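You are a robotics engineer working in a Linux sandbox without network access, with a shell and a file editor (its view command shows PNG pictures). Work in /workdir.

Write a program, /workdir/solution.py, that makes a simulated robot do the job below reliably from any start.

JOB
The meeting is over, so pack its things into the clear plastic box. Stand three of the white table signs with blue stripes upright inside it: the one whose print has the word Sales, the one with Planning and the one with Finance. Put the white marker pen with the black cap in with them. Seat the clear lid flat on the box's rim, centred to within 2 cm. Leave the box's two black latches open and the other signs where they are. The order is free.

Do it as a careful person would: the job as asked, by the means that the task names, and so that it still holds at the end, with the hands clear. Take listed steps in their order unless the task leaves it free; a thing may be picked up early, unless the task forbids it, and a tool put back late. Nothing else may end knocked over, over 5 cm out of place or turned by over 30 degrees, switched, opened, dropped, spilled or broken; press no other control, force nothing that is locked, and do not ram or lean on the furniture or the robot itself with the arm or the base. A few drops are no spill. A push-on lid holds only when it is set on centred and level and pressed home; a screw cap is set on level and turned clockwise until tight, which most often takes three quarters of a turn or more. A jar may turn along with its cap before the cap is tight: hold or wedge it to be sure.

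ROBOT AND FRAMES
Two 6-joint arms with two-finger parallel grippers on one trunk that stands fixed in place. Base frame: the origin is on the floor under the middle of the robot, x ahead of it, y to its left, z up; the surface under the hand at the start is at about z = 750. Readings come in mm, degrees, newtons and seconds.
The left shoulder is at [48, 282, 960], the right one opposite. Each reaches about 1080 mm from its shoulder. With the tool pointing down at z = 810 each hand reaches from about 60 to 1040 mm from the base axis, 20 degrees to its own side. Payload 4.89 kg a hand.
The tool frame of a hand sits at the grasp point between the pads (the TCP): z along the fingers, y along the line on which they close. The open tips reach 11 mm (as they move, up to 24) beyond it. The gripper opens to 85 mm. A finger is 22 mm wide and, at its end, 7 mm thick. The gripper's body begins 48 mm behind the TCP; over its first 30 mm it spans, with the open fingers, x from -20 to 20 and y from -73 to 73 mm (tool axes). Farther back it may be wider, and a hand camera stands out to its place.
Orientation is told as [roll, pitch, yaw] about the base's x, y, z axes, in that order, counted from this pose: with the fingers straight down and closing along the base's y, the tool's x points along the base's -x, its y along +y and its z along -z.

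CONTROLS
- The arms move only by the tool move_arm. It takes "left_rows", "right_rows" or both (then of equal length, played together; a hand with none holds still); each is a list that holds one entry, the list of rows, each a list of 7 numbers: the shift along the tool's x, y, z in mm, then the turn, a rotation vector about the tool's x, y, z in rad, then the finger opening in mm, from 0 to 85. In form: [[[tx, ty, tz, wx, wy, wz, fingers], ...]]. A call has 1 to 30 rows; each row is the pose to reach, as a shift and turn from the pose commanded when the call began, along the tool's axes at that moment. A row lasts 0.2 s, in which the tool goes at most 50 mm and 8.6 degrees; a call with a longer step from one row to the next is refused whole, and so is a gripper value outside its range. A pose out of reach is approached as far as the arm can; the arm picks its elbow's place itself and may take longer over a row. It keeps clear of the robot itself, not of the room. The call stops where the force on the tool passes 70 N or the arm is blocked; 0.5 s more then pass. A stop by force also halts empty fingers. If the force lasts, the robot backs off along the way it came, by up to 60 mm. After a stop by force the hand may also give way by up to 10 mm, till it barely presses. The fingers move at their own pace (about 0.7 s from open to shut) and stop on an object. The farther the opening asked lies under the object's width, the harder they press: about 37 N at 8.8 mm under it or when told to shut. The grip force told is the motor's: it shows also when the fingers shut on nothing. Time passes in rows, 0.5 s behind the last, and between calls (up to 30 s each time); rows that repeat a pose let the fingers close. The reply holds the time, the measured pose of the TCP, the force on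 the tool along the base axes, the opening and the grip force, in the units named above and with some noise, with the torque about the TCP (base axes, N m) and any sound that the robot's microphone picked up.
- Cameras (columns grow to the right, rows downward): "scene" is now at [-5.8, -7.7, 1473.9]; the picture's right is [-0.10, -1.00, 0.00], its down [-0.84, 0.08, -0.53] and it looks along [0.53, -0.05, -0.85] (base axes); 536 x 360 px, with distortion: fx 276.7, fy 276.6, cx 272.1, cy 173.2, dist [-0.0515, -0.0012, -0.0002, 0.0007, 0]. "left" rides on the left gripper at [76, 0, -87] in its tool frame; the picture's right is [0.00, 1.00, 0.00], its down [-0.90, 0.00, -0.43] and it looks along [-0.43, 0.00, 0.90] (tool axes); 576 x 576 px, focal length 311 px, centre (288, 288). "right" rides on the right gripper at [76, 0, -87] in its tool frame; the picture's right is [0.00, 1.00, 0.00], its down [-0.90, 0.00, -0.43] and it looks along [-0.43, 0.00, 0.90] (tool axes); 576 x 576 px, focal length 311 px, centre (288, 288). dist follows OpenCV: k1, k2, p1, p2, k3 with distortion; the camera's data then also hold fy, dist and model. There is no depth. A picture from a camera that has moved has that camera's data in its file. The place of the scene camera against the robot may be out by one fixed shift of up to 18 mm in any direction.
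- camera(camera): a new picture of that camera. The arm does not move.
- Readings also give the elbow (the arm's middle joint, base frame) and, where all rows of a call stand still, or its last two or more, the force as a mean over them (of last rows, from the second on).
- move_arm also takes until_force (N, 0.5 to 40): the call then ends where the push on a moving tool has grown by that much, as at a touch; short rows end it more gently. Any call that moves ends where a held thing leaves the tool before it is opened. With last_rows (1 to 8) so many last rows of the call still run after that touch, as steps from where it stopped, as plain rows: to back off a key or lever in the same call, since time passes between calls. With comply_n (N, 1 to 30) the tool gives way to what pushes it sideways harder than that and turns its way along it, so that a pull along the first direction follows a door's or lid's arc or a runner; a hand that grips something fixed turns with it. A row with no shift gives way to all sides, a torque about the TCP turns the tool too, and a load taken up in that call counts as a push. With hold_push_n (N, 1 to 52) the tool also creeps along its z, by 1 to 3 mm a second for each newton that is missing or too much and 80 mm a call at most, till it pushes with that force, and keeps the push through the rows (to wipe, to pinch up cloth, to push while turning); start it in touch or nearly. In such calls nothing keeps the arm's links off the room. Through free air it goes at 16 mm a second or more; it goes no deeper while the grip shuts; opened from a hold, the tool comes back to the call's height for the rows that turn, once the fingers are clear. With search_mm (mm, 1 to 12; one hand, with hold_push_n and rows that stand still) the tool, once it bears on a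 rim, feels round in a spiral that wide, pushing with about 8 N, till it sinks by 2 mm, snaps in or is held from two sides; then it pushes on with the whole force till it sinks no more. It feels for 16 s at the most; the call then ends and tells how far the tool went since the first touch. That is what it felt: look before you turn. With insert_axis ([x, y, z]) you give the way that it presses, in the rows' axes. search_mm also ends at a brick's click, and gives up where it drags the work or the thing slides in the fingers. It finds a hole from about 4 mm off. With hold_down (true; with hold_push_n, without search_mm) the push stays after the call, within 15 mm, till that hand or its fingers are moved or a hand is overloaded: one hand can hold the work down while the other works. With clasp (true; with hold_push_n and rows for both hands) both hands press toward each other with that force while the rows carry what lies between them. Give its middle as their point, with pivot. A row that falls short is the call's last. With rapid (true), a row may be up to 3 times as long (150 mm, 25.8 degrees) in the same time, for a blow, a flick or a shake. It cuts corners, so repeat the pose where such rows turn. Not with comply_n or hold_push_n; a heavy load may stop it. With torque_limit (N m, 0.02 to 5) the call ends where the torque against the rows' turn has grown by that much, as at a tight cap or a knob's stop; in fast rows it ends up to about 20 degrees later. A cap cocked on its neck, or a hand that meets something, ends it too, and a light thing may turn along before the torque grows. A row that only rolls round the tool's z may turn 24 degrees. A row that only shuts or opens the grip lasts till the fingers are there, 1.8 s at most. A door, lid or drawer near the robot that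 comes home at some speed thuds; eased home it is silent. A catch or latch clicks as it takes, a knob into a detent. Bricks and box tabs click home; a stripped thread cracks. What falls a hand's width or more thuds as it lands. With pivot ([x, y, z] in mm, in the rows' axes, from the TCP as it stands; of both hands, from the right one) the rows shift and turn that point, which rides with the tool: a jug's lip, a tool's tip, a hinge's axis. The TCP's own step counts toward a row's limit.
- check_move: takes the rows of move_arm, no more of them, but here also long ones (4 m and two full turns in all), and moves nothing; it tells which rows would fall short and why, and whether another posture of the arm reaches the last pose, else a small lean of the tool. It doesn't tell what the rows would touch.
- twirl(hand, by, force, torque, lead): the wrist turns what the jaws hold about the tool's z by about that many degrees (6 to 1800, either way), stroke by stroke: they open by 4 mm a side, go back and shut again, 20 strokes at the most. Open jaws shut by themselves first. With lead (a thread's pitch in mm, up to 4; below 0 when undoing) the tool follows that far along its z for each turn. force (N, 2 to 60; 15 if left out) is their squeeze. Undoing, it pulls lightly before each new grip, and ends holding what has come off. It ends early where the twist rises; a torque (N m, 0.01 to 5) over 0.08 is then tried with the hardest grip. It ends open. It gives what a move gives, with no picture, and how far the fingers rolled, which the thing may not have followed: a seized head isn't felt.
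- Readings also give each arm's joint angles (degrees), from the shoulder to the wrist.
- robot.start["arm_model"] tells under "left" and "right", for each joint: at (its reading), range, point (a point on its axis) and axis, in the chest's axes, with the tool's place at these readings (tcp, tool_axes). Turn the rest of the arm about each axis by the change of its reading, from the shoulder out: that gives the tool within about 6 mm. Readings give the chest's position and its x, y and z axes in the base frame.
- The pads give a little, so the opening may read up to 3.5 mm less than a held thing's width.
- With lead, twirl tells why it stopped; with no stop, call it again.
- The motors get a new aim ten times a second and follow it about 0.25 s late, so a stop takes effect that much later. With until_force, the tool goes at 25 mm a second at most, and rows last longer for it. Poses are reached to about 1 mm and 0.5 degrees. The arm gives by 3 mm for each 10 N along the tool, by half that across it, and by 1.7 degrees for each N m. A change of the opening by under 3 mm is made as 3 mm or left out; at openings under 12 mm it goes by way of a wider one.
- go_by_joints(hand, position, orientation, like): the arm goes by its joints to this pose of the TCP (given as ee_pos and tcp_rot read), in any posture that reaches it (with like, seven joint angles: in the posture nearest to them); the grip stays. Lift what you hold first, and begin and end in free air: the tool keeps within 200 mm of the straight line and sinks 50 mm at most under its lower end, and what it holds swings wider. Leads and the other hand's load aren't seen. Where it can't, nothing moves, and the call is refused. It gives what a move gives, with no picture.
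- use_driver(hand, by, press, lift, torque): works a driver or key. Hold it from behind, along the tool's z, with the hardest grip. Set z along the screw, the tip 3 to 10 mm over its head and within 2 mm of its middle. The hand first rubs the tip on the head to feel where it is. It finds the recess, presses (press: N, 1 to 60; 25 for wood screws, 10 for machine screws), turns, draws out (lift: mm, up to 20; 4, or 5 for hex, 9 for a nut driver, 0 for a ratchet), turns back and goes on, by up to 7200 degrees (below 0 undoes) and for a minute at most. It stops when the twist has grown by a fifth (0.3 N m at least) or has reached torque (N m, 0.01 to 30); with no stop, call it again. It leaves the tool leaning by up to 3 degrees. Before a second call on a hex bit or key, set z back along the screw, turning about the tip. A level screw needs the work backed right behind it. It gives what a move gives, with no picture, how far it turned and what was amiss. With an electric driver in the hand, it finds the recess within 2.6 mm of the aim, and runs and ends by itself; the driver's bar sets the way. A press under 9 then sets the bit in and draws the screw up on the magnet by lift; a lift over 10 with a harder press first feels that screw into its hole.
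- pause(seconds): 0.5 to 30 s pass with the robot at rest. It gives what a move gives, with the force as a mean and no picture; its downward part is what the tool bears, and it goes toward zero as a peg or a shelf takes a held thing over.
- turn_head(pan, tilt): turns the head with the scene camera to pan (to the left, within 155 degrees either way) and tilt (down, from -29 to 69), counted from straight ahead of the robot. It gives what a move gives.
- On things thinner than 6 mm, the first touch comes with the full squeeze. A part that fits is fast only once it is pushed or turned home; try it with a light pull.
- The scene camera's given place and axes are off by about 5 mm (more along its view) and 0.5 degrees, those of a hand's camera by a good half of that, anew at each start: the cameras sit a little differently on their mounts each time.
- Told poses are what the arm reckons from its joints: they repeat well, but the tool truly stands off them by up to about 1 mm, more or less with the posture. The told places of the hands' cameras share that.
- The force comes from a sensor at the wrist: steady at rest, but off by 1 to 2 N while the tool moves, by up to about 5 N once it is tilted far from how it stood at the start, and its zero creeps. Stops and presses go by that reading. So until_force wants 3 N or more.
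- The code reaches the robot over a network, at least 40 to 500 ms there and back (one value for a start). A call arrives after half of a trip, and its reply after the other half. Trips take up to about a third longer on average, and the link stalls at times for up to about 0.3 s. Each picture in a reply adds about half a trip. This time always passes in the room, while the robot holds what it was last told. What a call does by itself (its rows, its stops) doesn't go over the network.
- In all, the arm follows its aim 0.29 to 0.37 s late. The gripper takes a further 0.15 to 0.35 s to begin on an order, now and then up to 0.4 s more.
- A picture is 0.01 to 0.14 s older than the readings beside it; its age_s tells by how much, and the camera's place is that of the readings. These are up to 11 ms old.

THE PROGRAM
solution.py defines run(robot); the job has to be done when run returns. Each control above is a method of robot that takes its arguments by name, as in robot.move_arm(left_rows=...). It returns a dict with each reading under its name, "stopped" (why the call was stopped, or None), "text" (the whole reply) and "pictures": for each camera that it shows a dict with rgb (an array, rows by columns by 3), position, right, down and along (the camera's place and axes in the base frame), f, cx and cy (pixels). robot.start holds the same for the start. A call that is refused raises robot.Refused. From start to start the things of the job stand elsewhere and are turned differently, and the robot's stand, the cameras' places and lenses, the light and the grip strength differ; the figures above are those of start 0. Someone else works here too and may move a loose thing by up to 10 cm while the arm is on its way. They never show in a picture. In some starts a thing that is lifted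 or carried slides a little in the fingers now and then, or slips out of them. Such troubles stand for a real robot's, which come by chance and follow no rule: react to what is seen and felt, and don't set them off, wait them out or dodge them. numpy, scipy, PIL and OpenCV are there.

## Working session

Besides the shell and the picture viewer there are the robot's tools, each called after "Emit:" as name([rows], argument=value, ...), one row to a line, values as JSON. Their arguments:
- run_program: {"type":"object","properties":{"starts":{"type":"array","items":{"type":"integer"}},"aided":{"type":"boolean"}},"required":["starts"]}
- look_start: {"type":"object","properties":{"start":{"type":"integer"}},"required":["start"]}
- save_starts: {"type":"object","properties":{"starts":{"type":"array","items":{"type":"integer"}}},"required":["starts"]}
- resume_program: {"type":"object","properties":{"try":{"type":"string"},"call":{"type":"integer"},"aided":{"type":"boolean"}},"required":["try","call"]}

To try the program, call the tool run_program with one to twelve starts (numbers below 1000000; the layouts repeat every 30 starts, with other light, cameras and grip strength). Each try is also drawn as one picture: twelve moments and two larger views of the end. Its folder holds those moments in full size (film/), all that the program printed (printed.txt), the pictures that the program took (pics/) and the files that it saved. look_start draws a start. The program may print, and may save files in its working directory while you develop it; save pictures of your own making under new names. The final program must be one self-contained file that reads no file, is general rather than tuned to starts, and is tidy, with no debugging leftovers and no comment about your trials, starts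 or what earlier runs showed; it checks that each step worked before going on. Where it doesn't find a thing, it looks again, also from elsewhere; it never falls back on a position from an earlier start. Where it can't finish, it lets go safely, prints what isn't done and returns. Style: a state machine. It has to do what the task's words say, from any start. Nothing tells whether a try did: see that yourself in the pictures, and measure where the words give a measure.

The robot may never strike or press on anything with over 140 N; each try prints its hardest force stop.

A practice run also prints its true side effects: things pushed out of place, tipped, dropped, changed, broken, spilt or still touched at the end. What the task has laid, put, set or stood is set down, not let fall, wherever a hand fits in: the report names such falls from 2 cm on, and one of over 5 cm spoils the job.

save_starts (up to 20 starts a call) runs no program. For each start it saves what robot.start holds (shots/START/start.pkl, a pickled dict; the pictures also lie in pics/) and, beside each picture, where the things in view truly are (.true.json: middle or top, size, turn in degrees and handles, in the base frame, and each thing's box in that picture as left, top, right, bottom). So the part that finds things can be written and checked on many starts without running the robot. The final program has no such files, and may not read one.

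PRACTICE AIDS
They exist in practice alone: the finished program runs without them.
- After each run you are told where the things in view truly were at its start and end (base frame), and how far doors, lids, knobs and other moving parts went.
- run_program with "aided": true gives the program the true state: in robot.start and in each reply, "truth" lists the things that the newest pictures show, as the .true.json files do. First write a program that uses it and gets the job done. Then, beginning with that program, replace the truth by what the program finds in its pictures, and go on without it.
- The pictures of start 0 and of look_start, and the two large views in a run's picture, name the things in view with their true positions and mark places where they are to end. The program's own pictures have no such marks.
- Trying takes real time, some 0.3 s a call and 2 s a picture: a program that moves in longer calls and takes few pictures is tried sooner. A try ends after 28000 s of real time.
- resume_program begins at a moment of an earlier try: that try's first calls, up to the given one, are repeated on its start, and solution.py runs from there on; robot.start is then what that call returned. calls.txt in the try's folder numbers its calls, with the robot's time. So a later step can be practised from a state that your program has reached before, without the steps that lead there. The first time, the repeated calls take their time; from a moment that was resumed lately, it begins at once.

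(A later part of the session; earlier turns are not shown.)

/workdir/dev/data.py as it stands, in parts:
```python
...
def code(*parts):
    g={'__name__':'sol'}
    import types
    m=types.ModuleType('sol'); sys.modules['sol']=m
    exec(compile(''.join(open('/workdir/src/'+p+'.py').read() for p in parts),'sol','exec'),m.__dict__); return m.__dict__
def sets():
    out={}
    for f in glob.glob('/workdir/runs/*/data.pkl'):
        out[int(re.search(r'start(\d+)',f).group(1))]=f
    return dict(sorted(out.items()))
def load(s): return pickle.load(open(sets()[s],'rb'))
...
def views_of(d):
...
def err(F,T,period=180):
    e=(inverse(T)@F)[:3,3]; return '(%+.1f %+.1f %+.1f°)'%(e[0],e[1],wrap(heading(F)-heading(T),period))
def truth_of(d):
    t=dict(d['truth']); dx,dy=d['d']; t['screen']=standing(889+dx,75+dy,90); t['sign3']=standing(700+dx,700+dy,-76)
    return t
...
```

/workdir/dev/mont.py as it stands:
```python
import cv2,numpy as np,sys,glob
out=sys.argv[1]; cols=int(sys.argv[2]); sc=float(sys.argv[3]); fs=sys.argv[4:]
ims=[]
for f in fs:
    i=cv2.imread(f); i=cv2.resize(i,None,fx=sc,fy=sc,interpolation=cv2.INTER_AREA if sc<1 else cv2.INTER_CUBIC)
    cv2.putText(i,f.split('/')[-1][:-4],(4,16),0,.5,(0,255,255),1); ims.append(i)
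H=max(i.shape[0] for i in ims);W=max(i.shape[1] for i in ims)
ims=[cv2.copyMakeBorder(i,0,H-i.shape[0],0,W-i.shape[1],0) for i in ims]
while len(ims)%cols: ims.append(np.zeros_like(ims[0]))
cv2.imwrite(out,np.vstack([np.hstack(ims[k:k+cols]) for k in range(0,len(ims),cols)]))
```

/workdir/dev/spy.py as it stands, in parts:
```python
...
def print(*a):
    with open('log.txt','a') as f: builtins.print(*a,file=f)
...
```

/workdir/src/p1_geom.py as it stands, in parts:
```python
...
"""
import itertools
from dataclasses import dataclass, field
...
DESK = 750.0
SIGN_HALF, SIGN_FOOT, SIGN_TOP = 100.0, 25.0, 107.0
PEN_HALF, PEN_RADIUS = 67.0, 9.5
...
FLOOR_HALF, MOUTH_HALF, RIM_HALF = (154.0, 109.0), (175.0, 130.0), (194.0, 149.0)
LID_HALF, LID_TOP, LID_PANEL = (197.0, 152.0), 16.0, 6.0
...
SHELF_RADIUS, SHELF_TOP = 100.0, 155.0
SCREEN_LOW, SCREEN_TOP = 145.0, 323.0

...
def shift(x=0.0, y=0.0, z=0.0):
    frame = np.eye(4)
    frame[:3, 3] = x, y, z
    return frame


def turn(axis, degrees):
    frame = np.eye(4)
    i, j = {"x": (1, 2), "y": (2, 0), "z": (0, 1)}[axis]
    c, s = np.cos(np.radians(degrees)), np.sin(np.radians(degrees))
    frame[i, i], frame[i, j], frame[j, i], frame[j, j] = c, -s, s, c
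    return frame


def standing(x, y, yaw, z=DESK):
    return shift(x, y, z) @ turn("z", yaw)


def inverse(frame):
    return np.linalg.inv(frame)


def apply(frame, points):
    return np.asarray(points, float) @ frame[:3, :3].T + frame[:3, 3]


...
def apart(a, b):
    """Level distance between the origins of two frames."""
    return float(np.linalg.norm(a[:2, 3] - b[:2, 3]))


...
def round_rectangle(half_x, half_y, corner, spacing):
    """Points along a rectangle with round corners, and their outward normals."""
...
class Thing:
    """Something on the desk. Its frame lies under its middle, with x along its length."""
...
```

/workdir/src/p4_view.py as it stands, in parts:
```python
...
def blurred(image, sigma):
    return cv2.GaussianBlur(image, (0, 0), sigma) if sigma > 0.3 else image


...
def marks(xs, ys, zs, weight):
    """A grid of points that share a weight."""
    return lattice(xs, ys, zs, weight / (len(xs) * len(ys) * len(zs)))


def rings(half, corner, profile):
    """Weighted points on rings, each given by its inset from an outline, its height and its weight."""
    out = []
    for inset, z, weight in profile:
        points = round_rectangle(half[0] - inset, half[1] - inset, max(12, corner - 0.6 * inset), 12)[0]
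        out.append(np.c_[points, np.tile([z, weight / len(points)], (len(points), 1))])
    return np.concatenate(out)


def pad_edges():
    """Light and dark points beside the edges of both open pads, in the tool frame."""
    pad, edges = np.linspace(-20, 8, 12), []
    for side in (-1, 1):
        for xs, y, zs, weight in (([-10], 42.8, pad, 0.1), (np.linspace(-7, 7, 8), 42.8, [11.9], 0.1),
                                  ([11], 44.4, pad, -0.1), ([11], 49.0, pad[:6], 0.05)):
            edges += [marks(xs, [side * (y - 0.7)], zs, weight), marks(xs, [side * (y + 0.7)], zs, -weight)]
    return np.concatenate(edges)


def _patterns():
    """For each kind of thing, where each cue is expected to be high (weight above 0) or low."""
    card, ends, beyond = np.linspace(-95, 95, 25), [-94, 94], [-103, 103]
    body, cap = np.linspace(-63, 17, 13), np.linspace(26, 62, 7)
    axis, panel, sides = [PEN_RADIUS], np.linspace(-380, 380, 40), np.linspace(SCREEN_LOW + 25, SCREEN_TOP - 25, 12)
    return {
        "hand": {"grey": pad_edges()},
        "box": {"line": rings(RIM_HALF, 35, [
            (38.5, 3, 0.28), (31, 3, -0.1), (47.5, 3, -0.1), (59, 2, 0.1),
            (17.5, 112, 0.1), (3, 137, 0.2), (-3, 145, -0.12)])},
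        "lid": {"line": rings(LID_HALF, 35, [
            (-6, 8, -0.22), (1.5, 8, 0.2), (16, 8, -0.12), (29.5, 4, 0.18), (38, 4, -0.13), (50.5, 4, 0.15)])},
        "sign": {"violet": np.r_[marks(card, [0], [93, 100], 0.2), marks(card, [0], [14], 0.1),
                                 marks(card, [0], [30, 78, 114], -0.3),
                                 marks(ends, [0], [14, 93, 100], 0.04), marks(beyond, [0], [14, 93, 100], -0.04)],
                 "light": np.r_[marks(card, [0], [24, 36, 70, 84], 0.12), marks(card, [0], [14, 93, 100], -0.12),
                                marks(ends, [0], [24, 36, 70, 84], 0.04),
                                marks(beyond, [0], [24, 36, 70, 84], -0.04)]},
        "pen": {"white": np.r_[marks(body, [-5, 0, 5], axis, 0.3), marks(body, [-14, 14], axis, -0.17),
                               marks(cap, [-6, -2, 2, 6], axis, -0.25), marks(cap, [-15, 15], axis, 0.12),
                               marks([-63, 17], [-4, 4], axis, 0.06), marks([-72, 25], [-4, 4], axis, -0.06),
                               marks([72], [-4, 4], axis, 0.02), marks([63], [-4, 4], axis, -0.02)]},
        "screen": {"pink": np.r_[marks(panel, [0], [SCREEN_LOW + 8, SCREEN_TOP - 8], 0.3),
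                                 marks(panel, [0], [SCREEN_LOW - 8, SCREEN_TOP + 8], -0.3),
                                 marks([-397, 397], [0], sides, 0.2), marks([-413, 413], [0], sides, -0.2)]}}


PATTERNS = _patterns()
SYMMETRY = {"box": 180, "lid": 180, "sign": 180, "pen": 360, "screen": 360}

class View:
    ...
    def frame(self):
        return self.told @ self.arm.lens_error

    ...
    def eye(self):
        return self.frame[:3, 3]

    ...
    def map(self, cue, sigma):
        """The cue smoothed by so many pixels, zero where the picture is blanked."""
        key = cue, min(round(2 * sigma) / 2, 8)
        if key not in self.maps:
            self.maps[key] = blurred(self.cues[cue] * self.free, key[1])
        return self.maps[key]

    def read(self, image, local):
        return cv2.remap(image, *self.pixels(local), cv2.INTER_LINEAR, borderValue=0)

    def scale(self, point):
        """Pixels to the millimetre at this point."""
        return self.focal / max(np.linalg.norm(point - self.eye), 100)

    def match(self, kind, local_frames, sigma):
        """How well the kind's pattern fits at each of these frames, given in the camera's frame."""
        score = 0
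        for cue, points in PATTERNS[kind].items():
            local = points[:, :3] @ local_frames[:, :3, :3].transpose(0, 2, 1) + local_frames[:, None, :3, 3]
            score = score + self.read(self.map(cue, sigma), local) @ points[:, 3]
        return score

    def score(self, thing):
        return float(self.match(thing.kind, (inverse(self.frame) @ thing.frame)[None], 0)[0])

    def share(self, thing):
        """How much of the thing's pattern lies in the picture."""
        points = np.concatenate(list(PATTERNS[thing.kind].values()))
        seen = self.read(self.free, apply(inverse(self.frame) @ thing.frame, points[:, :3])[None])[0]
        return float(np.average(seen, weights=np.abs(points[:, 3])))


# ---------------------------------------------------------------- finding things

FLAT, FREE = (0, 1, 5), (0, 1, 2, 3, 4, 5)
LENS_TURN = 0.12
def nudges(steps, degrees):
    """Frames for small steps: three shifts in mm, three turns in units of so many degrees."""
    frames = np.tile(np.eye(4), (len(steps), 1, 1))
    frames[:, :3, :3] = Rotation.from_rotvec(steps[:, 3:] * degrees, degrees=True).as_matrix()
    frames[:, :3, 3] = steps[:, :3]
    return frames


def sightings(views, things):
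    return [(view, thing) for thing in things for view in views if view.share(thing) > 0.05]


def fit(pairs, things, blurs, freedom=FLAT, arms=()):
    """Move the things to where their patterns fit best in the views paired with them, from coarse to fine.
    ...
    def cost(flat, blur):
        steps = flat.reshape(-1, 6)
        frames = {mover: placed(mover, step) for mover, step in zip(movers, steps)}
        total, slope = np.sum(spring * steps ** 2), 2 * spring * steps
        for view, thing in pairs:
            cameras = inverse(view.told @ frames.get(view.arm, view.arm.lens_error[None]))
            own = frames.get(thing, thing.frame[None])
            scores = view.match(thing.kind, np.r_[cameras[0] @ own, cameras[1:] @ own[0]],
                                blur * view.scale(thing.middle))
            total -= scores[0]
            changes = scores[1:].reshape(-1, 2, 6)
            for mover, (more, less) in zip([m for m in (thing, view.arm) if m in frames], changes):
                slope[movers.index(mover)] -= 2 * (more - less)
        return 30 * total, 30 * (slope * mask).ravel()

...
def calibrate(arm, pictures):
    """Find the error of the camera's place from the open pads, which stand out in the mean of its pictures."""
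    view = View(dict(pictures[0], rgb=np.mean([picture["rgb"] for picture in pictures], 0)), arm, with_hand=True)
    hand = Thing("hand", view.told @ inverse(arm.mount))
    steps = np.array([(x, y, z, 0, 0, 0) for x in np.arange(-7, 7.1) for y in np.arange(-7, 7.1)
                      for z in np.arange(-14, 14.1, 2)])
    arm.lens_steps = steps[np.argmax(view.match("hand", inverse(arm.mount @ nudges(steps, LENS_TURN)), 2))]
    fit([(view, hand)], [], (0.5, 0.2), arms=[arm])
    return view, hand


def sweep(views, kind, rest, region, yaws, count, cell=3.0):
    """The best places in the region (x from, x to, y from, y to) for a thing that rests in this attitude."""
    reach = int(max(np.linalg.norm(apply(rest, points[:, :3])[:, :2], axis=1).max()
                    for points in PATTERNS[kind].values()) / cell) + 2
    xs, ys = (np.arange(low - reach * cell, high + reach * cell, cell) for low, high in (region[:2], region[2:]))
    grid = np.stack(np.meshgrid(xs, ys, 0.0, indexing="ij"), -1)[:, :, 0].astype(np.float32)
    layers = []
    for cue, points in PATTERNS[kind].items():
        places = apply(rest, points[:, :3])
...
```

View /workdir/viz/a.png

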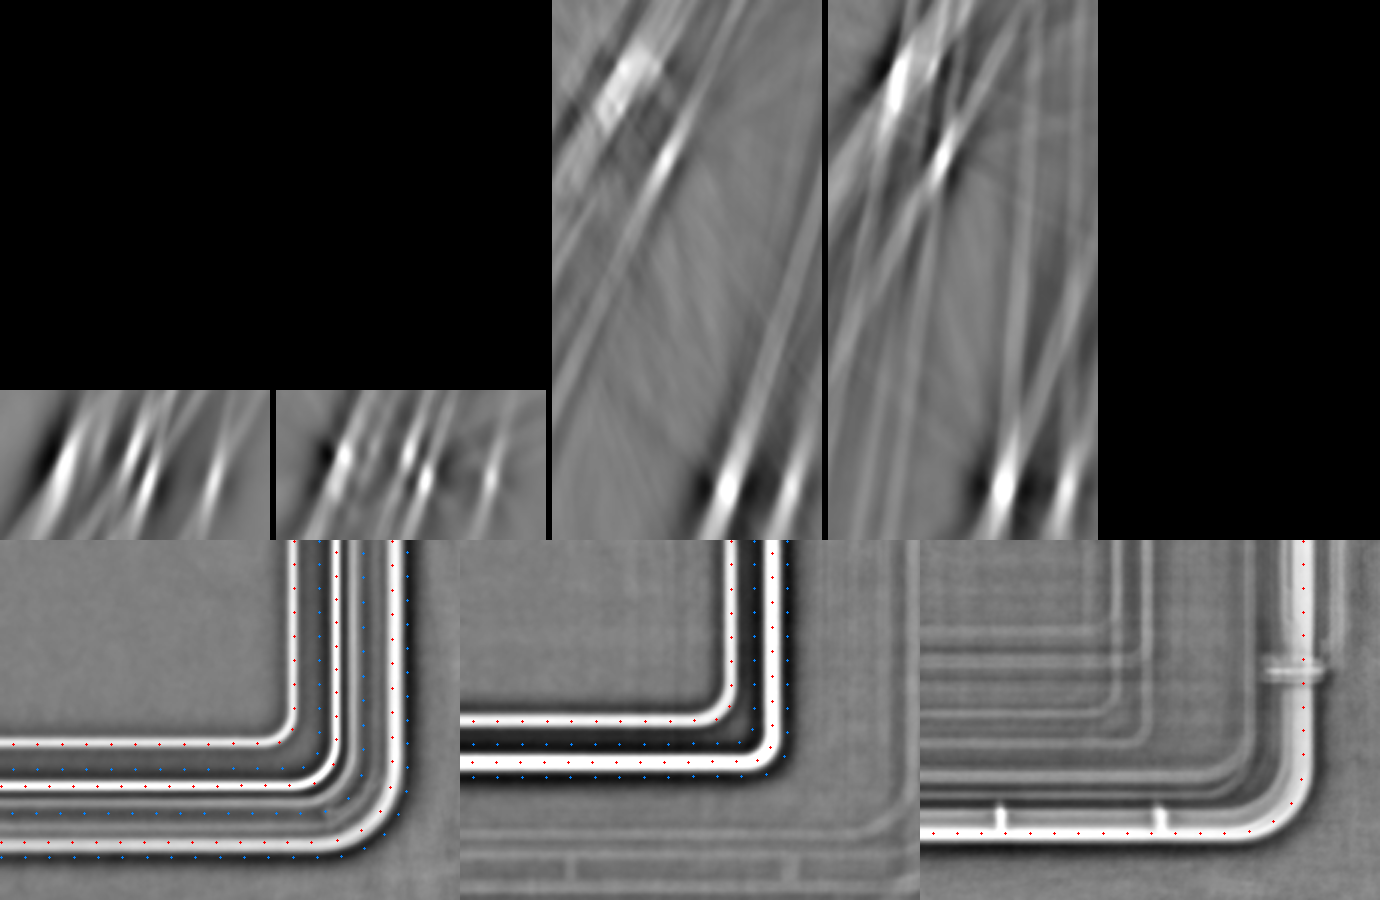

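```bash
cd /workdir; python - <<'E'
p='/workdir/src/p4_view.py'; s=open(p).read()
a=s.index('def rings('); b=s.index('def pad_edges(')
s=s[:a]+'''def rings(half, profile):
    """Weighted points on rings, each given by its inset from an outline, its corner radius, height and weight."""
    out = []
    for inset, corner, z, weight in profile:
        points = round_rectangle(half[0] - inset, half[1] - inset, corner, 12)[0]
        out.append(np.c_[points, np.tile([z, weight / len(points)], (len(points), 1))])
    return np.concatenate(out)


'''+s[b:]
a=s.index('def _patterns('); b=s.index('SYMMETRY =')
s=s[:a]+'''def sign_pattern():
    stripes, paper, parts = [14, 93, 100], [24, 36, 70, 84], []
    for side in (-1, 1):
        half, end, beyond = side * np.linspace(5, 95, 13), [side * 94], [side * 103]
        parts += [("violet", np.r_[marks(half, [0], stripes, 0.5), marks(half, [0], [30, 78, 114], -0.5),
                                   marks(end, [0], stripes, 0.15), marks(beyond, [0], stripes, -0.15)]),
                  ("light", np.r_[marks(half, [0], paper, 0.5), marks(half, [0], stripes, -0.5),
                                  marks(end, [0], paper, 0.15), marks(beyond, [0], paper, -0.15)])]
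    return parts


def pen_pattern():
    body, cap, axis, parts = np.linspace(-63, 17, 13), np.linspace(26, 62, 7), [PEN_RADIUS], []
    for side in (-1, 1):
        parts += [np.r_[marks(body, [0, side * 6], axis, 0.9), marks(body, [side * 13], axis, -0.9)],
                  np.r_[marks(cap, [side * 2, side * 6], axis, -0.9), marks(cap, [side * 14], axis, 0.9)]]
    across = [-5, 0, 5]
    parts += [np.r_[marks([-63], across, axis, 0.7), marks([-71], across, axis, -0.7)],
              np.r_[marks([17], across, axis, 0.5), marks([25], across, axis, -0.5)]]
    return [("white", part) for part in parts]


def screen_pattern():
    along, up = np.linspace(-380, 380, 40), np.linspace(SCREEN_LOW + 25, SCREEN_TOP - 25, 12)
    return [("pink", np.r_[marks(along, [0], [SCREEN_LOW + 8, SCREEN_TOP - 8], 1),
                           marks(along, [0], [SCREEN_LOW - 8, SCREEN_TOP + 8], -1),
                           marks([-397, 397], [0], up, 0.6), marks([-413, 413], [0], up, -0.6)])]


# A pattern is a list of parts. Each part names a cue and the points (x, y, z, weight) at which
# that cue is expected to be high (weight above zero) or low.
PATTERNS = {
    "box": [("line", rings(RIM_HALF, [
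        (38, 15, 2, 0.2), (30, 22, 2, -0.08), (46, 12, 2, -0.08), (59, 15, 2, 0.14), (17.5, 26, 112, 0.16),
        (2, 36, 130, 0.12), (4, 35, 142, 0.14), (-2, 39, 142, -0.08)]))],
    "lid": [("line", rings(LID_HALF, [
        (-4, 40, 12, -0.16), (1.5, 35, 11, 0.2), (18.5, 28, 14, -0.08), (24, 26, 14, 0.14),
        (29, 24, 3.5, 0.18), (35, 20, 4, -0.08), (51, 14, 4.5, 0.16)]))],
    "sign": sign_pattern(), "pen": pen_pattern(), "screen": screen_pattern(), "hand": [("grey", pad_edges())]}
'''+s[b:]
a=s.index('    def match('); b=s.index('# ---------------------------------------------------------------- finding')
s=s[:a]+'''    def match(self, kind, local_frames, sigma):
        """How well each part of the kind's pattern fits at each of these frames, given in the camera's frame."""
        turns, places = local_frames[:, :3, :3].transpose(0, 2, 1), local_frames[:, None, :3, 3]
        return np.array([self.read(self.map(cue, sigma), points[:, :3] @ turns + places) @ points[:, 3]
                         for cue, points in PATTERNS[kind]])

    def evidence(self, thing):
        return self.match(thing.kind, (inverse(self.frame) @ thing.frame)[None], 0)[:, 0]

    def share(self, thing):
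        """How much of the thing's pattern lies in the picture."""
        points = np.concatenate([points for _, points in PATTERNS[thing.kind]])
        seen = self.read(self.free, apply(inverse(self.frame) @ thing.frame, points[:, :3])[None])[0]
        return float(np.average(seen, weights=np.abs(points[:, 3])))


'''+s[b:]
s=s.replace("blur * view.scale(thing.middle))\n","blur * view.scale(thing.middle)).mean(0)\n")
s=s.replace('nudges(steps, LENS_TURN)), 2))]','nudges(steps, LENS_TURN)), 2)[0])]')
s=s[:s.index('def sweep(')]+'''def agreement(parts):
    """One score for the parts of a pattern, in which the weakest counts most."""
    return 0.3 * np.mean(parts, 0) + 0.7 * np.min(parts, 0)


def sweep(views, kind, rest, region, yaws, count, cell=4.0):
    """The best places in the region (x from, x to, y from, y to) for a thing that rests in this attitude."""
    parts = [(cue, apply(rest, points[:, :3]), points[:, 3]) for cue, points in PATTERNS[kind]]
    rim = int(max(np.hypot(*places[:, :2].T).max() for _, places, _ in parts) / cell) + 2
    xs, ys = (np.arange(low - rim * cell, high + rim * cell, cell) for low, high in (region[:2], region[2:]))
    grid = np.stack(np.meshgrid(xs, ys, 0.0, indexing="ij"), -1)[:, :, 0].astype(np.float32)
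    shape = [fft.next_fast_len(len(steps), True) for steps in (xs, ys)]

    @functools.cache
    def layer(cue, z):
        """The spectrum of the cue as the views show it on a level plane."""
        image = 0
        for view in views:
            local = (grid + np.float32([0, 0, z] - view.eye)) @ np.float32(view.frame[:3, :3])
            image = image + view.read(view.map(cue, 0.45 * cell * view.focal / max(view.eye[2] - z, 100)), local)
        return fft.rfft2(image, shape)

    def correlate(cue, places, weights):
        levels, total = np.round(places[:, 2] / 6), 0
        for level in np.unique(levels):
            chosen, kernel = levels == level, np.zeros(shape, np.float32)
            np.add.at(kernel, tuple(-np.round(places[chosen, :2].T / cell).astype(int)), weights[chosen])
            total = total + layer(cue, round(places[chosen, 2].mean())) * fft.rfft2(kernel)
        return fft.irfft2(total, shape)[rim:len(xs) - rim, rim:len(ys) - rim]

    best, best_yaw = -np.inf, 0
    for yaw in yaws:
        score = agreement([correlate(cue, apply(turn("z", yaw), places), weights) for cue, places, weights in parts])
        best, best_yaw = np.maximum(best, score), np.where(score > best, yaw, best_yaw)
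    peaks = np.argwhere(best == ndimage.maximum_filter(best, int(36 / cell)))
    peaks = peaks[np.argsort(-best[tuple(peaks.T)])[:count]]
    return [Thing(kind, standing(xs[i + rim], ys[j + rim], best_yaw[i, j], 0) @ rest) for i, j in peaks]
'''
open(p,'w').write(s)
p='/workdir/src/p1_geom.py'; s=open(p).read()
s=s.replace('import itertools','import functools\nimport itertools')
open(p,'w').write(s)
E
cat > /tmp/s1.py <<'E'
exec(open('/workdir/dev/data.py').read())
globals().update(code('p1_geom','p2_arm','p3_plan','p4_view'))
for s in (map(int,sys.argv[2:]) if sys.argv[2:] else sets()):
    d=load(s); V,A=views_of(d); S=[v for v in V if v.tag=='survey']; T=truth_of(d)
    for kind in sys.argv[1].split(','):
        t0=time.time()
        yaws={'box':np.arange(0,180,2),'lid':np.arange(0,180,2),'sign':np.arange(0,180,4),'pen':np.arange(0,360,8),'screen':np.arange(84,97,1)}[kind]
        c=sweep(S,kind,shift(z=DESK),(180,950,-850,800),yaws,7 if kind=='sign' else 2,4.)
        t1=time.time(); out=[]
        for th in c:
            fit(sightings(S,[th]),[th],(2.5,0.8))
            k=min((k for k in T if kind in k),key=lambda k:apart(T[k],th.frame))
            ev=[v.evidence(th) for v in S]
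            out.append('%.2f/%.2f %s'%(agreement(sum(ev)),max(map(agreement,ev)),(k[-1]+err(th.frame,T[k],SYMMETRY[kind]) if kind!='sign' or apart(T[k],th.frame)>4 else k[-1]) if apart(T[k],th.frame)<40 else 'x'))
        print(s,kind,'%.1f %.1f'%(t1-t0,time.time()-t1),' | '.join(out))
E
python /tmp/s1.py box,lid,sign,pen,screen | sort -k2,2 -k1,1n
```

```text
0 box 0.9 0.3 2.97/0.72 x(+2.1 -1.2 -0.1°) | 1.47/0.40 x
1 box 0.7 0.3 3.29/0.88 x(+0.6 +0.5 +0.5°) | 1.97/0.52 x(+23.5 +0.8 +0.6°)
2 box 0.5 0.2 2.43/0.74 x(-1.3 +1.0 +0.2°) | 1.54/0.47 x(-23.1 +0.9 +0.3°)
3 box 0.5 0.2 3.22/0.90 x(+0.8 +0.5 -0.1°) | 1.80/0.47 x(+23.7 +0.5 -0.1°)
4 box 0.6 0.3 2.84/0.81 x(-0.7 -0.2 -0.4°) | 1.32/0.38 x
5 box 0.8 0.3 2.29/0.73 x(-0.9 +2.4 -0.5°) | 1.29/0.42 x
6 box 0.5 0.1 3.20/0.74 x(+0.6 -1.0 -0.2°) | 1.88/0.50 x(+23.4 -1.0 -0.2°)
7 box 0.5 0.2 2.75/0.70 x(-1.1 -0.2 -0.2°) | 1.55/0.47 x(+20.6 -0.2 -0.2°)
8 box 0.8 0.4 2.47/0.72 x(+0.0 +1.2 +0.2°) | 1.40/0.43 x
9 box 0.8 0.4 2.95/0.78 x(+0.9 -0.7 +0.5°) | 1.71/0.48 x(-20.5 -1.0 +0.6°)
10 box 0.8 0.3 1.70/0.49 x(-0.7 -0.9 -0.6°) | 0.86/0.25 x
12 box 0.8 0.3 3.12/0.70 x(+1.2 +0.8 -0.4°) | 1.99/0.49 x(-20.5 +1.0 -0.3°)
0 lid 0.3 0.3 3.07/0.82 d(-2.1 -1.2 +0.1°) | 1.87/0.47 d(-2.0 -23.6 +0.0°)
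1 lid 0.3 0.2 2.05/0.67 d(+0.2 +0.6 +0.3°) | 1.34/0.41 d(+26.7 +0.8 +0.5°)
2 lid 0.3 0.2 2.06/0.48 d(+0.5 +2.0 +0.1°) | 1.37/0.38 d(-21.2 +2.0 +0.1°)
3 lid 0.3 0.3 2.60/0.85 d(+0.1 +0.1 +0.3°) | 1.63/0.52 d(+21.8 +0.2 +0.3°)
4 lid 0.4 0.2 1.78/0.83 d(+0.6 -0.8 +0.2°) | 1.14/0.47 d(+0.6 -22.7 +0.2°)
5 lid 0.5 0.3 1.86/0.81 d(+0.8 -1.0 +0.4°) | 1.22/0.43 d(+0.7 +21.0 +0.5°)
6 lid 0.4 0.4 2.40/0.66 d(-1.0 -0.4 +0.2°) | 1.49/0.44 d(-22.3 -0.5 +0.2°)
7 lid 0.3 0.2 2.55/0.71 d(-1.4 -0.3 +0.4°) | 1.63/0.50 d(-22.8 -0.5 +0.4°)
8 lid 0.5 0.4 1.78/0.52 d(+0.0 +1.3 +0.5°) | 1.08/0.27 d(-21.6 +1.1 +0.5°)
9 lid 0.5 0.2 2.28/0.72 d(+0.8 +0.1 -0.0°) | 1.46/0.46 d(+22.3 -0.0 -0.0°)
10 lid 0.5 0.4 1.81/0.71 d(-1.1 -0.1 +0.1°) | 1.14/0.38 d(-1.2 +21.6 -0.0°)
12 lid 0.5 0.3 1.67/0.54 d(+0.4 -1.7 +0.1°) | 1.15/0.40 d(-20.8 -1.7 +0.2°)
0 pen 0.5 0.3 1.34/0.47 n(-0.6 +0.1 +0.9°) | 0.69/0.24 x
1 pen 0.6 0.4 1.34/0.53 n(+0.7 +0.7 -0.0°) | 0.79/0.15 x
2 pen 0.4 0.2 1.41/0.54 n(+1.7 +3.5 +4.8°) | 0.44/0.14 x
3 pen 0.3 0.1 1.07/0.49 n(+2.1 -0.4 -1.2°) | 0.92/0.11 x
4 pen 0.6 0.3 0.96/0.34 n(+1.5 -1.2 -0.2°) | 1.04/0.27 x
5 pen 0.5 0.2 1.12/0.45 n(+3.9 -0.9 +0.6°) | 0.86/0.28 x
6 pen 0.3 0.2 0.94/0.61 n(+0.8 +1.0 -0.2°) | 0.84/0.15 x
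7 pen 0.6 0.3 2.14/0.54 n(-0.1 -0.1 -1.3°) | 0.56/0.10 x
8 pen 0.6 0.2 1.77/0.63 n(+0.0 +0.7 -1.8°) | 0.66/0.27 x
9 pen 0.6 0.3 1.90/0.65 n(+1.3 +0.1 -2.0°) | 1.00/0.22 x
10 pen 0.6 0.2 0.50/0.07 x | 0.72/0.29 x
12 pen 0.6 0.3 2.56/0.63 n(+1.7 -1.6 -2.2°) | 0.75/0.23 x
0 screen 1.3 0.2 1.37/0.45 n(-4.4 +3.1 -0.1°) | 1.26/0.61 x
1 screen 1.3 0.2 2.02/0.87 n(-17.4 -0.4 -0.0°) | 1.59/0.67 x
2 screen 1.0 0.1 1.64/0.83 n(-6.6 -5.1 -0.0°) | 1.30/0.77 x
3 screen 1.0 0.2 2.22/0.58 n(+7.7 -3.8 -0.2°) | 1.76/0.48 x
4 screen 1.3 0.2 2.11/0.62 n(+4.9 -0.1 +0.1°) | 1.41/0.51 x
5 screen 1.0 0.2 1.89/0.58 n(+10.9 -3.9 -0.3°) | 1.40/0.46 x
6 screen 0.9 0.2 2.22/0.80 n(-11.0 +0.1 -0.5°) | 1.46/0.54 x
7 screen 1.3 0.2 1.60/0.78 n(-12.7 -3.4 +0.0°) | 1.27/0.64 x
8 screen 1.4 0.2 1.78/0.86 n(-15.4 -2.7 +0.2°) | 1.59/0.70 n(+16.9 -2.6 +0.0°)
9 screen 1.3 0.1 1.98/0.61 n(-7.8 -5.0 -0.3°) | 1.61/0.52 x
10 screen 1.4 0.1 0.86/0.53 n(+13.1 -2.5 +0.2°) | 0.60/0.38 x
12 screen 1.4 0.2 2.10/0.74 n(-2.7 -1.2 +0.1°) | 1.66/0.66 x
0 sign 1.3 1.3 2.28/0.67 0 | 1.74/0.62 1 | 1.50/0.46 2 | 1.30/0.36 2(-23.9 +1.9 +0.6°) | 0.60/0.42 3 | 0.24/0.08 x | 0.30/0.10 x
1 sign 1.7 1.0 2.49/0.69 0 | 0.91/0.48 3 | 1.10/0.48 2 | 0.66/0.46 1 | 0.54/0.28 x | 0.33/0.11 x | 0.25/0.08 x
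2 sign 1.0 0.5 1.66/0.67 0 | 0.99/0.38 3 | 0.57/0.46 2 | 0.34/0.13 1 | 0.36/0.30 2(-30.6 -1.1 +0.6°) | 0.18/0.06 x | 0.11/0.08 x
3 sign 1.1 0.9 2.70/0.70 0 | 0.98/0.65 1 | 0.76/0.48 2 | 0.53/0.40 3 | 0.76/0.48 2 | 2.70/0.70 0 | 0.28/0.13 x
4 sign 1.0 1.0 1.82/0.58 0 | 1.25/0.63 1 | 0.65/0.41 3 | 0.72/0.51 2 | 0.49/0.29 3(+26.3 +0.4 +0.1°) | 0.28/0.27 x | 0.17/0.07 x
5 sign 1.7 0.8 2.38/0.77 0 | 0.93/0.58 1 | 0.78/0.51 2 | 0.58/0.33 2(-23.9 +3.1 +0.3°) | 0.33/0.10 x | 0.34/0.10 x | 2.38/0.77 0
6 sign 1.3 0.7 2.53/0.63 0 | 1.50/0.73 2 | 1.05/0.46 1 | 1.01/0.39 3 | 1.07/0.44 2(-22.9 +0.9 -0.2°) | 0.29/0.07 x | 0.28/0.19 x
7 sign 1.6 1.0 1.36/0.63 0 | 1.38/0.50 1 | 1.30/0.30 0(-37.7 +1.0 +0.0°) | 1.09/0.41 3 | 0.83/0.35 3(+21.5 -2.8 +0.8°) | 0.80/0.41 2 | 0.27/0.05 x
8 sign 1.7 1.0 1.86/0.63 0 | 0.93/0.29 3 | 0.78/0.55 1 | 0.75/0.29 2 | 0.76/0.29 2 | 0.26/0.14 x | 0.24/0.03 x
9 sign 1.7 1.3 2.53/0.73 0 | 0.79/0.21 3 | 0.57/0.50 1 | 0.48/0.23 x | 0.26/0.08 x | 0.38/0.16 2 | 0.29/0.13 x
10 sign 1.7 0.8 1.49/0.48 0 | 0.72/0.52 2 | 0.82/0.47 1 | 0.53/0.35 1(-20.8 +1.3 -0.1°) | 0.48/0.29 1(+22.6 +1.1 -0.3°) | 0.31/0.30 x | 0.28/0.27 x
12 sign 1.7 0.9 1.85/0.75 1 | 1.48/0.50 0(-20.0 -1.1 -0.6°) | 1.72/0.70 0 | 1.31/0.47 3 | 1.30/0.46 2 | 0.40/0.11 x | 0.30/0.22 x
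```

```bash
cd /workdir; cat > /tmp/f4.py <<'E'
exec(open('/workdir/dev/data.py').read())
globals().update(code('p1_geom','p2_arm','p3_plan','p4_view'))
X,Z=np.meshgrid(np.arange(-470,470,1.),np.arange(360,100,-1.)); out=[]
acc={y:[0,0] for y in(-6,0,6)}
for s in sets():
    d=load(s); V,A=views_of(d); T=truth_of(d)
    for v in V:
        for y in acc:
            P=apply(inverse(v.frame)@T['screen'],np.stack([X,0*X+y,Z],-1)); w=v.read(v.free,P)
            acc[y][0]+=v.read(v.cues['pink'],P)*w; acc[y][1]+=w
for y,(a,w) in acc.items():
    m=a/np.maximum(w,1e-3); out.append(np.uint8(255*m))
    h=m[100:190].mean(0); v=m[:,200:700].mean(1)
    print(y,'x',X[0,h>.45*h.max()][[0,-1]],'z',Z[v>.45*v.max(),0][[0,-1]],np.abs(np.diff(h)).max().round(2),np.abs(np.diff(v)).max().round(2))
cv2.imwrite('/workdir/viz/a.png',np.vstack(out[1:2]))
E
python /tmp/f4.py
```

```text
-6 x [-396.  392.] z [325. 142.] 0.06 0.18
0 x [-397.  390.] z [328. 147.] 0.06 0.18
6 x [-398.  387.] z [331. 152.] 0.05 0.19
```

View /workdir/viz/a.png

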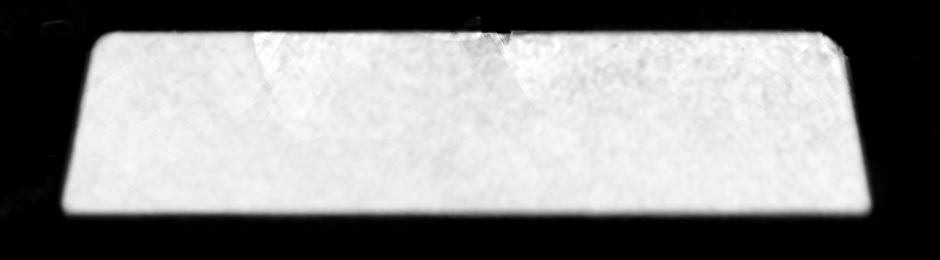

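```bash
cd /workdir; python - <<'E'
p='/workdir/src/p4_view.py'; s=open(p).read()
a=s.index('def screen_pattern('); b=s.index('# A pattern is')
s=s[:a]+'''def screen_pattern():
    along = np.linspace(-360, 360, 40)
    edges = [marks(along, [0], [SCREEN_LOW + 4, SCREEN_TOP - 4], 1),
             marks(along, [0], [SCREEN_LOW - 4, SCREEN_TOP + 4], -1)]
    for z in np.linspace(SCREEN_LOW + 10, SCREEN_TOP - 20, 12):
        end = 404 - (z - SCREEN_LOW) / 6
        edges += [marks([4 - end, end - 4], [0], [z], 0.05), marks([-4 - end, end + 4], [0], [z], -0.05)]
    return [("pink", np.concatenate(edges))]


'''+s[b:]
open(p,'w').write(s)
p='/workdir/src/p1_geom.py'; s=open(p).read()
s=s.replace('SCREEN_LOW, SCREEN_TOP = 145.0, 323.0','SCREEN_LOW, SCREEN_TOP = 147.0, 328.0')
open(p,'w').write(s)
E
sed -i 's/standing(889+dx,75+dy,90)/standing(889+dx,72+dy,90)/' dev/data.py
python /tmp/s1.py screen
cat > /tmp/f5.py <<'E'
exec(open('/workdir/dev/data.py').read())
globals().update(code('p1_geom','p2_arm','p3_plan','p4_view'))
X,Z=np.meshgrid(np.arange(-100,100,.25),np.arange(66,38,-.25)); acc={}
for s in sets():
    d=load(s); V,A=views_of(d); T=truth_of(d)
    for v in V:
        for k in ('sign0','sign1','sign2','sign3'):
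            th=Thing('sign',T[k])
            if v.share(th)<.97: continue
            e=apply(inverse(th.frame),v.eye)-[0,0,52]; res=v.focal*abs(e[1])/(e@e)
            if res<(.6 if k!='sign3' else .25): continue
            fit([(v,th)],[th],(1.5,0),FREE if k!='sign3' else FLAT)
            F=th.frame@turn('z',0 if e[1]<0 else 180)
            im=v.read(v.grey,apply(inverse(v.frame)@F,np.stack([X,0*X,Z],-1)))
            im=im-np.percentile(im,85,axis=0).mean(); acc.setdefault((k,e[1]<0),[]).append(im)
out=[]
for k in sorted(acc):
    m=np.mean(acc[k],0); print(k,len(acc[k])); out.append(np.uint8(np.clip(255+m*300,0,255)))
pickle.dump(acc,open('/tmp/txt.pkl','wb'))
cv2.imwrite('/workdir/viz/a.png',np.vstack(out))
E
python /tmp/f5.py
```

```text
0 screen 1.8 0.2 1.45/0.51 n(-2.5 +2.9 -0.1°) | 1.09/0.47 x
1 screen 1.1 0.2 2.25/0.93 n(+0.6 +0.4 -0.0°) | 1.39/0.65 x
2 screen 1.2 0.1 1.60/0.81 n(+0.9 -2.7 +0.3°) | 1.18/0.62 n(+36.7 -2.5 -0.0°)
3 screen 1.4 0.2 2.40/0.68 n(-1.5 -2.5 -0.1°) | 1.48/0.47 n(-32.4 -1.9 -0.0°)
4 screen 1.4 0.2 2.29/0.71 n(-0.4 -0.1 -0.2°) | 1.18/0.46 x
5 screen 1.4 0.2 2.07/0.56 n(-1.1 -3.3 -0.1°) | 1.17/0.35 x
6 screen 1.4 0.2 2.51/0.80 n(-1.4 +1.8 -0.0°) | 1.55/0.50 x
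7 screen 1.3 0.2 1.63/0.75 n(+1.4 +0.2 -0.1°) | 1.06/0.53 n(+36.6 +0.3 -0.1°)
8 screen 1.1 0.1 1.57/0.75 n(+0.2 +0.9 -0.1°) | 1.25/0.66 x
9 screen 1.3 0.3 2.14/0.69 n(+0.3 -2.4 -0.0°) | 1.39/0.41 n(-29.9 -1.5 +0.0°)
10 screen 1.3 0.1 1.03/0.58 n(-1.3 -0.6 -0.0°) | 0.56/0.34 x
12 screen 1.1 0.2 2.17/0.80 n(-3.2 +1.4 +0.5°) | 1.42/0.60 x
('sign0', np.False_) 4
('sign0', np.True_) 7
('sign1', np.False_) 10
('sign1', np.True_) 2
('sign2', np.False_) 4
('sign2', np.True_) 7
```

View /workdir/viz/a.png

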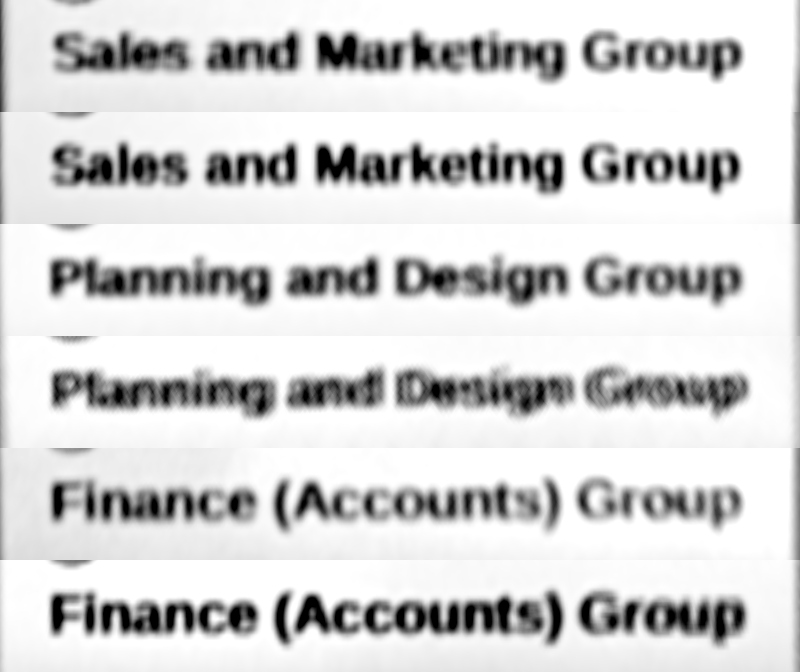

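```bash
cd /workdir; cat > /tmp/f6.py <<'E'
import pickle,numpy as np,cv2
acc=pickle.load(open('/tmp/txt.pkl','rb')); out='WORDS = {\n'
for k,word,x0,x1 in (('sign0','Sales',-89,-51),('sign1','Planning',-90,-31),('sign2','Finance',-90,-34)):
    S=[np.float32(im) for kk in acc if kk[0]==k for im in acc[kk]]
    sharp=[np.abs(np.diff(im[30:80,40:760],axis=1)).mean()/im[30:80,40:760].std() for im in S]
    S=[S[i] for i in np.argsort(sharp)[::-1][:7]]; ref=S[0]; al=[]
    a,b=(x0+100)*4,(x1+100)*4
    for im in S:
        r=cv2.matchTemplate(im[8:100,a-16:b+16],ref[24:84,a:b],cv2.TM_CCOEFF_NORMED); i,j=np.unravel_index(r.argmax(),r.shape)
        c=im[8+i:8+i+60,a-16+j:a-16+j+b-a]; al.append((c-c.mean())/c.std())
    m=np.mean(al,0); m=m+1.0*(m-cv2.GaussianBlur(m,(0,0),4)); m=cv2.resize(m,None,fx=.25,fy=.25,interpolation=cv2.INTER_AREA)
    ink=(np.percentile(m,70)-m)/(np.percentile(m,70)-np.percentile(m,4))
    rows=[''.join('#' if v>.66 else '+' if v>.33 else '.' for v in r) for r in ink]
    out+='    "%s": """\n'%word+'\n'.join('        '+r for r in rows)+'""",\n'
out=out[:-2]+'}\n'; print(out); open('/tmp/words.txt','w').write(out)
E
python /tmp/f6.py
```

```text
WORDS = {
    "Sales": """
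        ......................................
        ......................................
        ...................+..................
        ...++++++..........#+.................
        ..+##++++.........+##.................
        ..###..++...++++..+##..++++...+++++...
        ..+##......+#++#+..##.+##+#+..##+++...
        ...++++++...+++##..##.##++##++##+++...
        ....++++#+.+++###..##.###+##+.##+++...
        .......+##+##+###..##.##+++#..+++##+..
        ..+++..+#####++##.+##.##+.+#..+..+#+..
        ..+++++##++##++##.+#+.+#++++..++.+#+..
        ...++++++..++++++..+...++++...++.++...
        ......................................
        ......................................""",
    "Planning": """
        ...........................................................
        ...........................................................
        ............+..........................+...................
        ...#+++++..+#.........................++...................
        ..+##..+#+.##.........................++...................
        ..+#+...##.##...++++..++++++..++++++..++..++++++..+++++#...
        ..+#+..+#+.##..++.+#..+#+.+#+.##+.+#..+#..##+.##..##..##+..
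        ..+##.+##..+#..+++##+.+#+.+#+.##..+#+.+#..##..##..##..+#+..
        ..+##+++...##..+++##+.+#...#+.##..+#+.+#..##..+#++#+..+#+..
        ..+#+......##++##+##+.+#...#+.##..+#+.+#..##..+#+.##..##+..
        ..+#+......##++#+++#+.##...#+.##..+#+.+#..##..+#..+#+.##+..
        ..++.......++..++++++.++...++.++...+..++..++...+..+#+.##...
        ..................................................+#+.##...
        ...................................................+++++...
        ...........................................................""",
    "Finance": """
        ........................................................
        ........................................................
        ........................................................
        ...++++++..++...........................................
        ...##++++..++...........................................
        ..+##......+#...+++++....+++....+++++....++++....+++....
        ...##......+#..+##++#+..+++++..+##++#+..+#++++..##++#...
        ...##+.....##..###.+##.....##..##+.+##..##..++.+#+.+#+..
        ...##++++..##..##+..##.....##+.##+..##.+#+.....###++#+..
        ...##+..+..##..##...##..#++##+.##...##.+#+.....###.+++..
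        ...##......##..##+..##+##+.##+.##...##.+##.....##+..+...
        ...##......##..+#...##+##+.##+.##...##..+#.+++.+#+.++...
        ...++......++..++...++.+++.+++.++...++...++++...+++++...
        ........................................................
        ........................................................"""}
```

```bash
cd /workdir; (echo; echo; echo "# ---------------------------------------------------------------- reading the signs"; echo; echo "# The three words in the signs' typeface, one character to the millimetre."; cat /tmp/words.txt; cat <<'E'


def legibility(view, sign):
    """Pixels to the millimetre up the print of the sign."""
    eye = apply(inverse(sign.frame), view.eye) - [0, 0, SIGN_TOP / 2]
    return view.focal * abs(eye[1]) / (eye @ eye) * (view.share(sign) > 0.9)


def word_scores(view, sign):
    """For each word, how well all of its letters are met somewhere on the sign's line of print."""
    face = sign.frame @ turn("z", 180 if apply(inverse(sign.frame), view.eye)[1] > 0 else 0)
    band = np.stack(np.meshgrid(np.arange(-97, 97, 0.5), 0.0, np.arange(64, 41, -0.5), indexing="ij"), -1)[:, 0]
    ink = -view.read(view.grey, apply(inverse(view.frame) @ face, band)).T
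    scores = {}
    for word, art in WORDS.items():
        letters = np.float32([[".+#".index(mark) for mark in row] for row in art.split()])
        letters = blurred(cv2.resize(letters, None, fx=2, fy=2), 1.0)
        places = ink.shape[1] - letters.shape[1] + 1
        cuts = np.linspace(0, letters.shape[1], letters.shape[1] // 26 + 1).astype(int)
        pieces = [cv2.matchTemplate(ink[:, a:b + places - 1], letters[:, a:b], cv2.TM_CCOEFF_NORMED)
                  for a, b in zip(cuts[:-1], cuts[1:])]
        scores[word] = float(agreement([ndimage.maximum_filter(piece, 3) for piece in pieces]).max())
    return scores
E
) > src/p5_read.py
cat > /tmp/r1.py <<'E'
exec(open('/workdir/dev/data.py').read())
globals().update(code('p1_geom','p2_arm','p3_plan','p4_view','p5_read'))
R=[]
for s in sets():
    d=load(s); V,A=views_of(d); T=truth_of(d)
    for v in V:
        for k in ('sign0','sign1','sign2','sign3'):
            th=Thing('sign',T[k]); res=legibility(v,th)
            if res<.25: continue
            fit([(v,th)],[th],(1.5,0)); sc=list(word_scores(v,th).values()); i=int(k[-1])
            R.append((res,sc[i] if i<3 else np.nan,max(x for j,x in enumerate(sc) if j!=i),s,i,agreement(v.evidence(th)),int(np.argmax(sc))))
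R=np.array(R)
for lo,hi in((.25,.33),(.33,.4),(.4,.5),(.5,.6),(.6,.7),(.7,2)):
    r=R[(R[:,0]>=lo)&(R[:,0]<hi)]
    if len(r): print(lo,len(r),'true',np.sort(r[:,1])[:6],np.nanmedian(r[:,1]).round(2),'false',np.sort(r[:,2])[::-1][:5],'min gap',np.nanmin(r[:,1]-r[:,2]).round(2),'ev',np.sort(r[:,5])[:4])
print(R[R[:,4]==3])
E
python /tmp/r1.py
```

```text
0.25 36 true [0.7  0.71 0.72 0.73 0.74 0.76] 0.82 false [0.76 0.76 0.75 0.74 0.74] min gap -0.03 ev [0.43 0.45 0.48 0.49]
0.33 6 true [0.8  0.82 0.84 0.84 0.85 0.87] 0.84 false [0.68 0.66 0.65 0.64 0.64] min gap 0.14 ev [0.46 0.68 0.68 0.7 ]
0.4 4 true [0.85 0.87 0.88 0.94] 0.87 false [0.72 0.65 0.64 0.63] min gap 0.21 ev [0.53 0.59 0.65 0.78]
0.6 33 true [0.92 0.93 0.93 0.93 0.94 0.94] 0.95 false [0.75 0.74 0.74 0.74 0.74] min gap 0.2 ev [0.55 0.6  0.69 0.69]
0.7 1 true [0.9] 0.9 false [0.73] min gap 0.18 ev [0.7]
[]
```

```bash
cd /workdir; ls runs/011_start7/pics | grep png | tr '\n' ' '; python dev/mont.py viz/a.png 4 0.7 $(ls runs/011_start7/pics/*.png | grep -v scene | sed -n '3,10p;19,22p')
```

```text
000_left.png 000_right.png 000_scene.png 004_left.png 007_left.png 011_left.png 015_left.png 016_scene.png 026_left.png 029_left.png 033_left.png 037_left.png 038_scene.png 048_right.png 051_right.png 056_scene.png 057_right.png 062_right.png 065_right.png 068_right.png 071_right.png 072_scene.png 081_right.png 083_right.png 088_scene.png 089_right.png 093_right.png 096_right.png 100_scene.png 101_right.png 105_right.png 108_right.png 111_right.png 115_scene.png 116_right.png 120_right.png 123_right.png 126_right.png 130_scene.png 131_right.png 135_right.png 138_right.png 142_scene.png 143_right.png 147_scene.png 
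```

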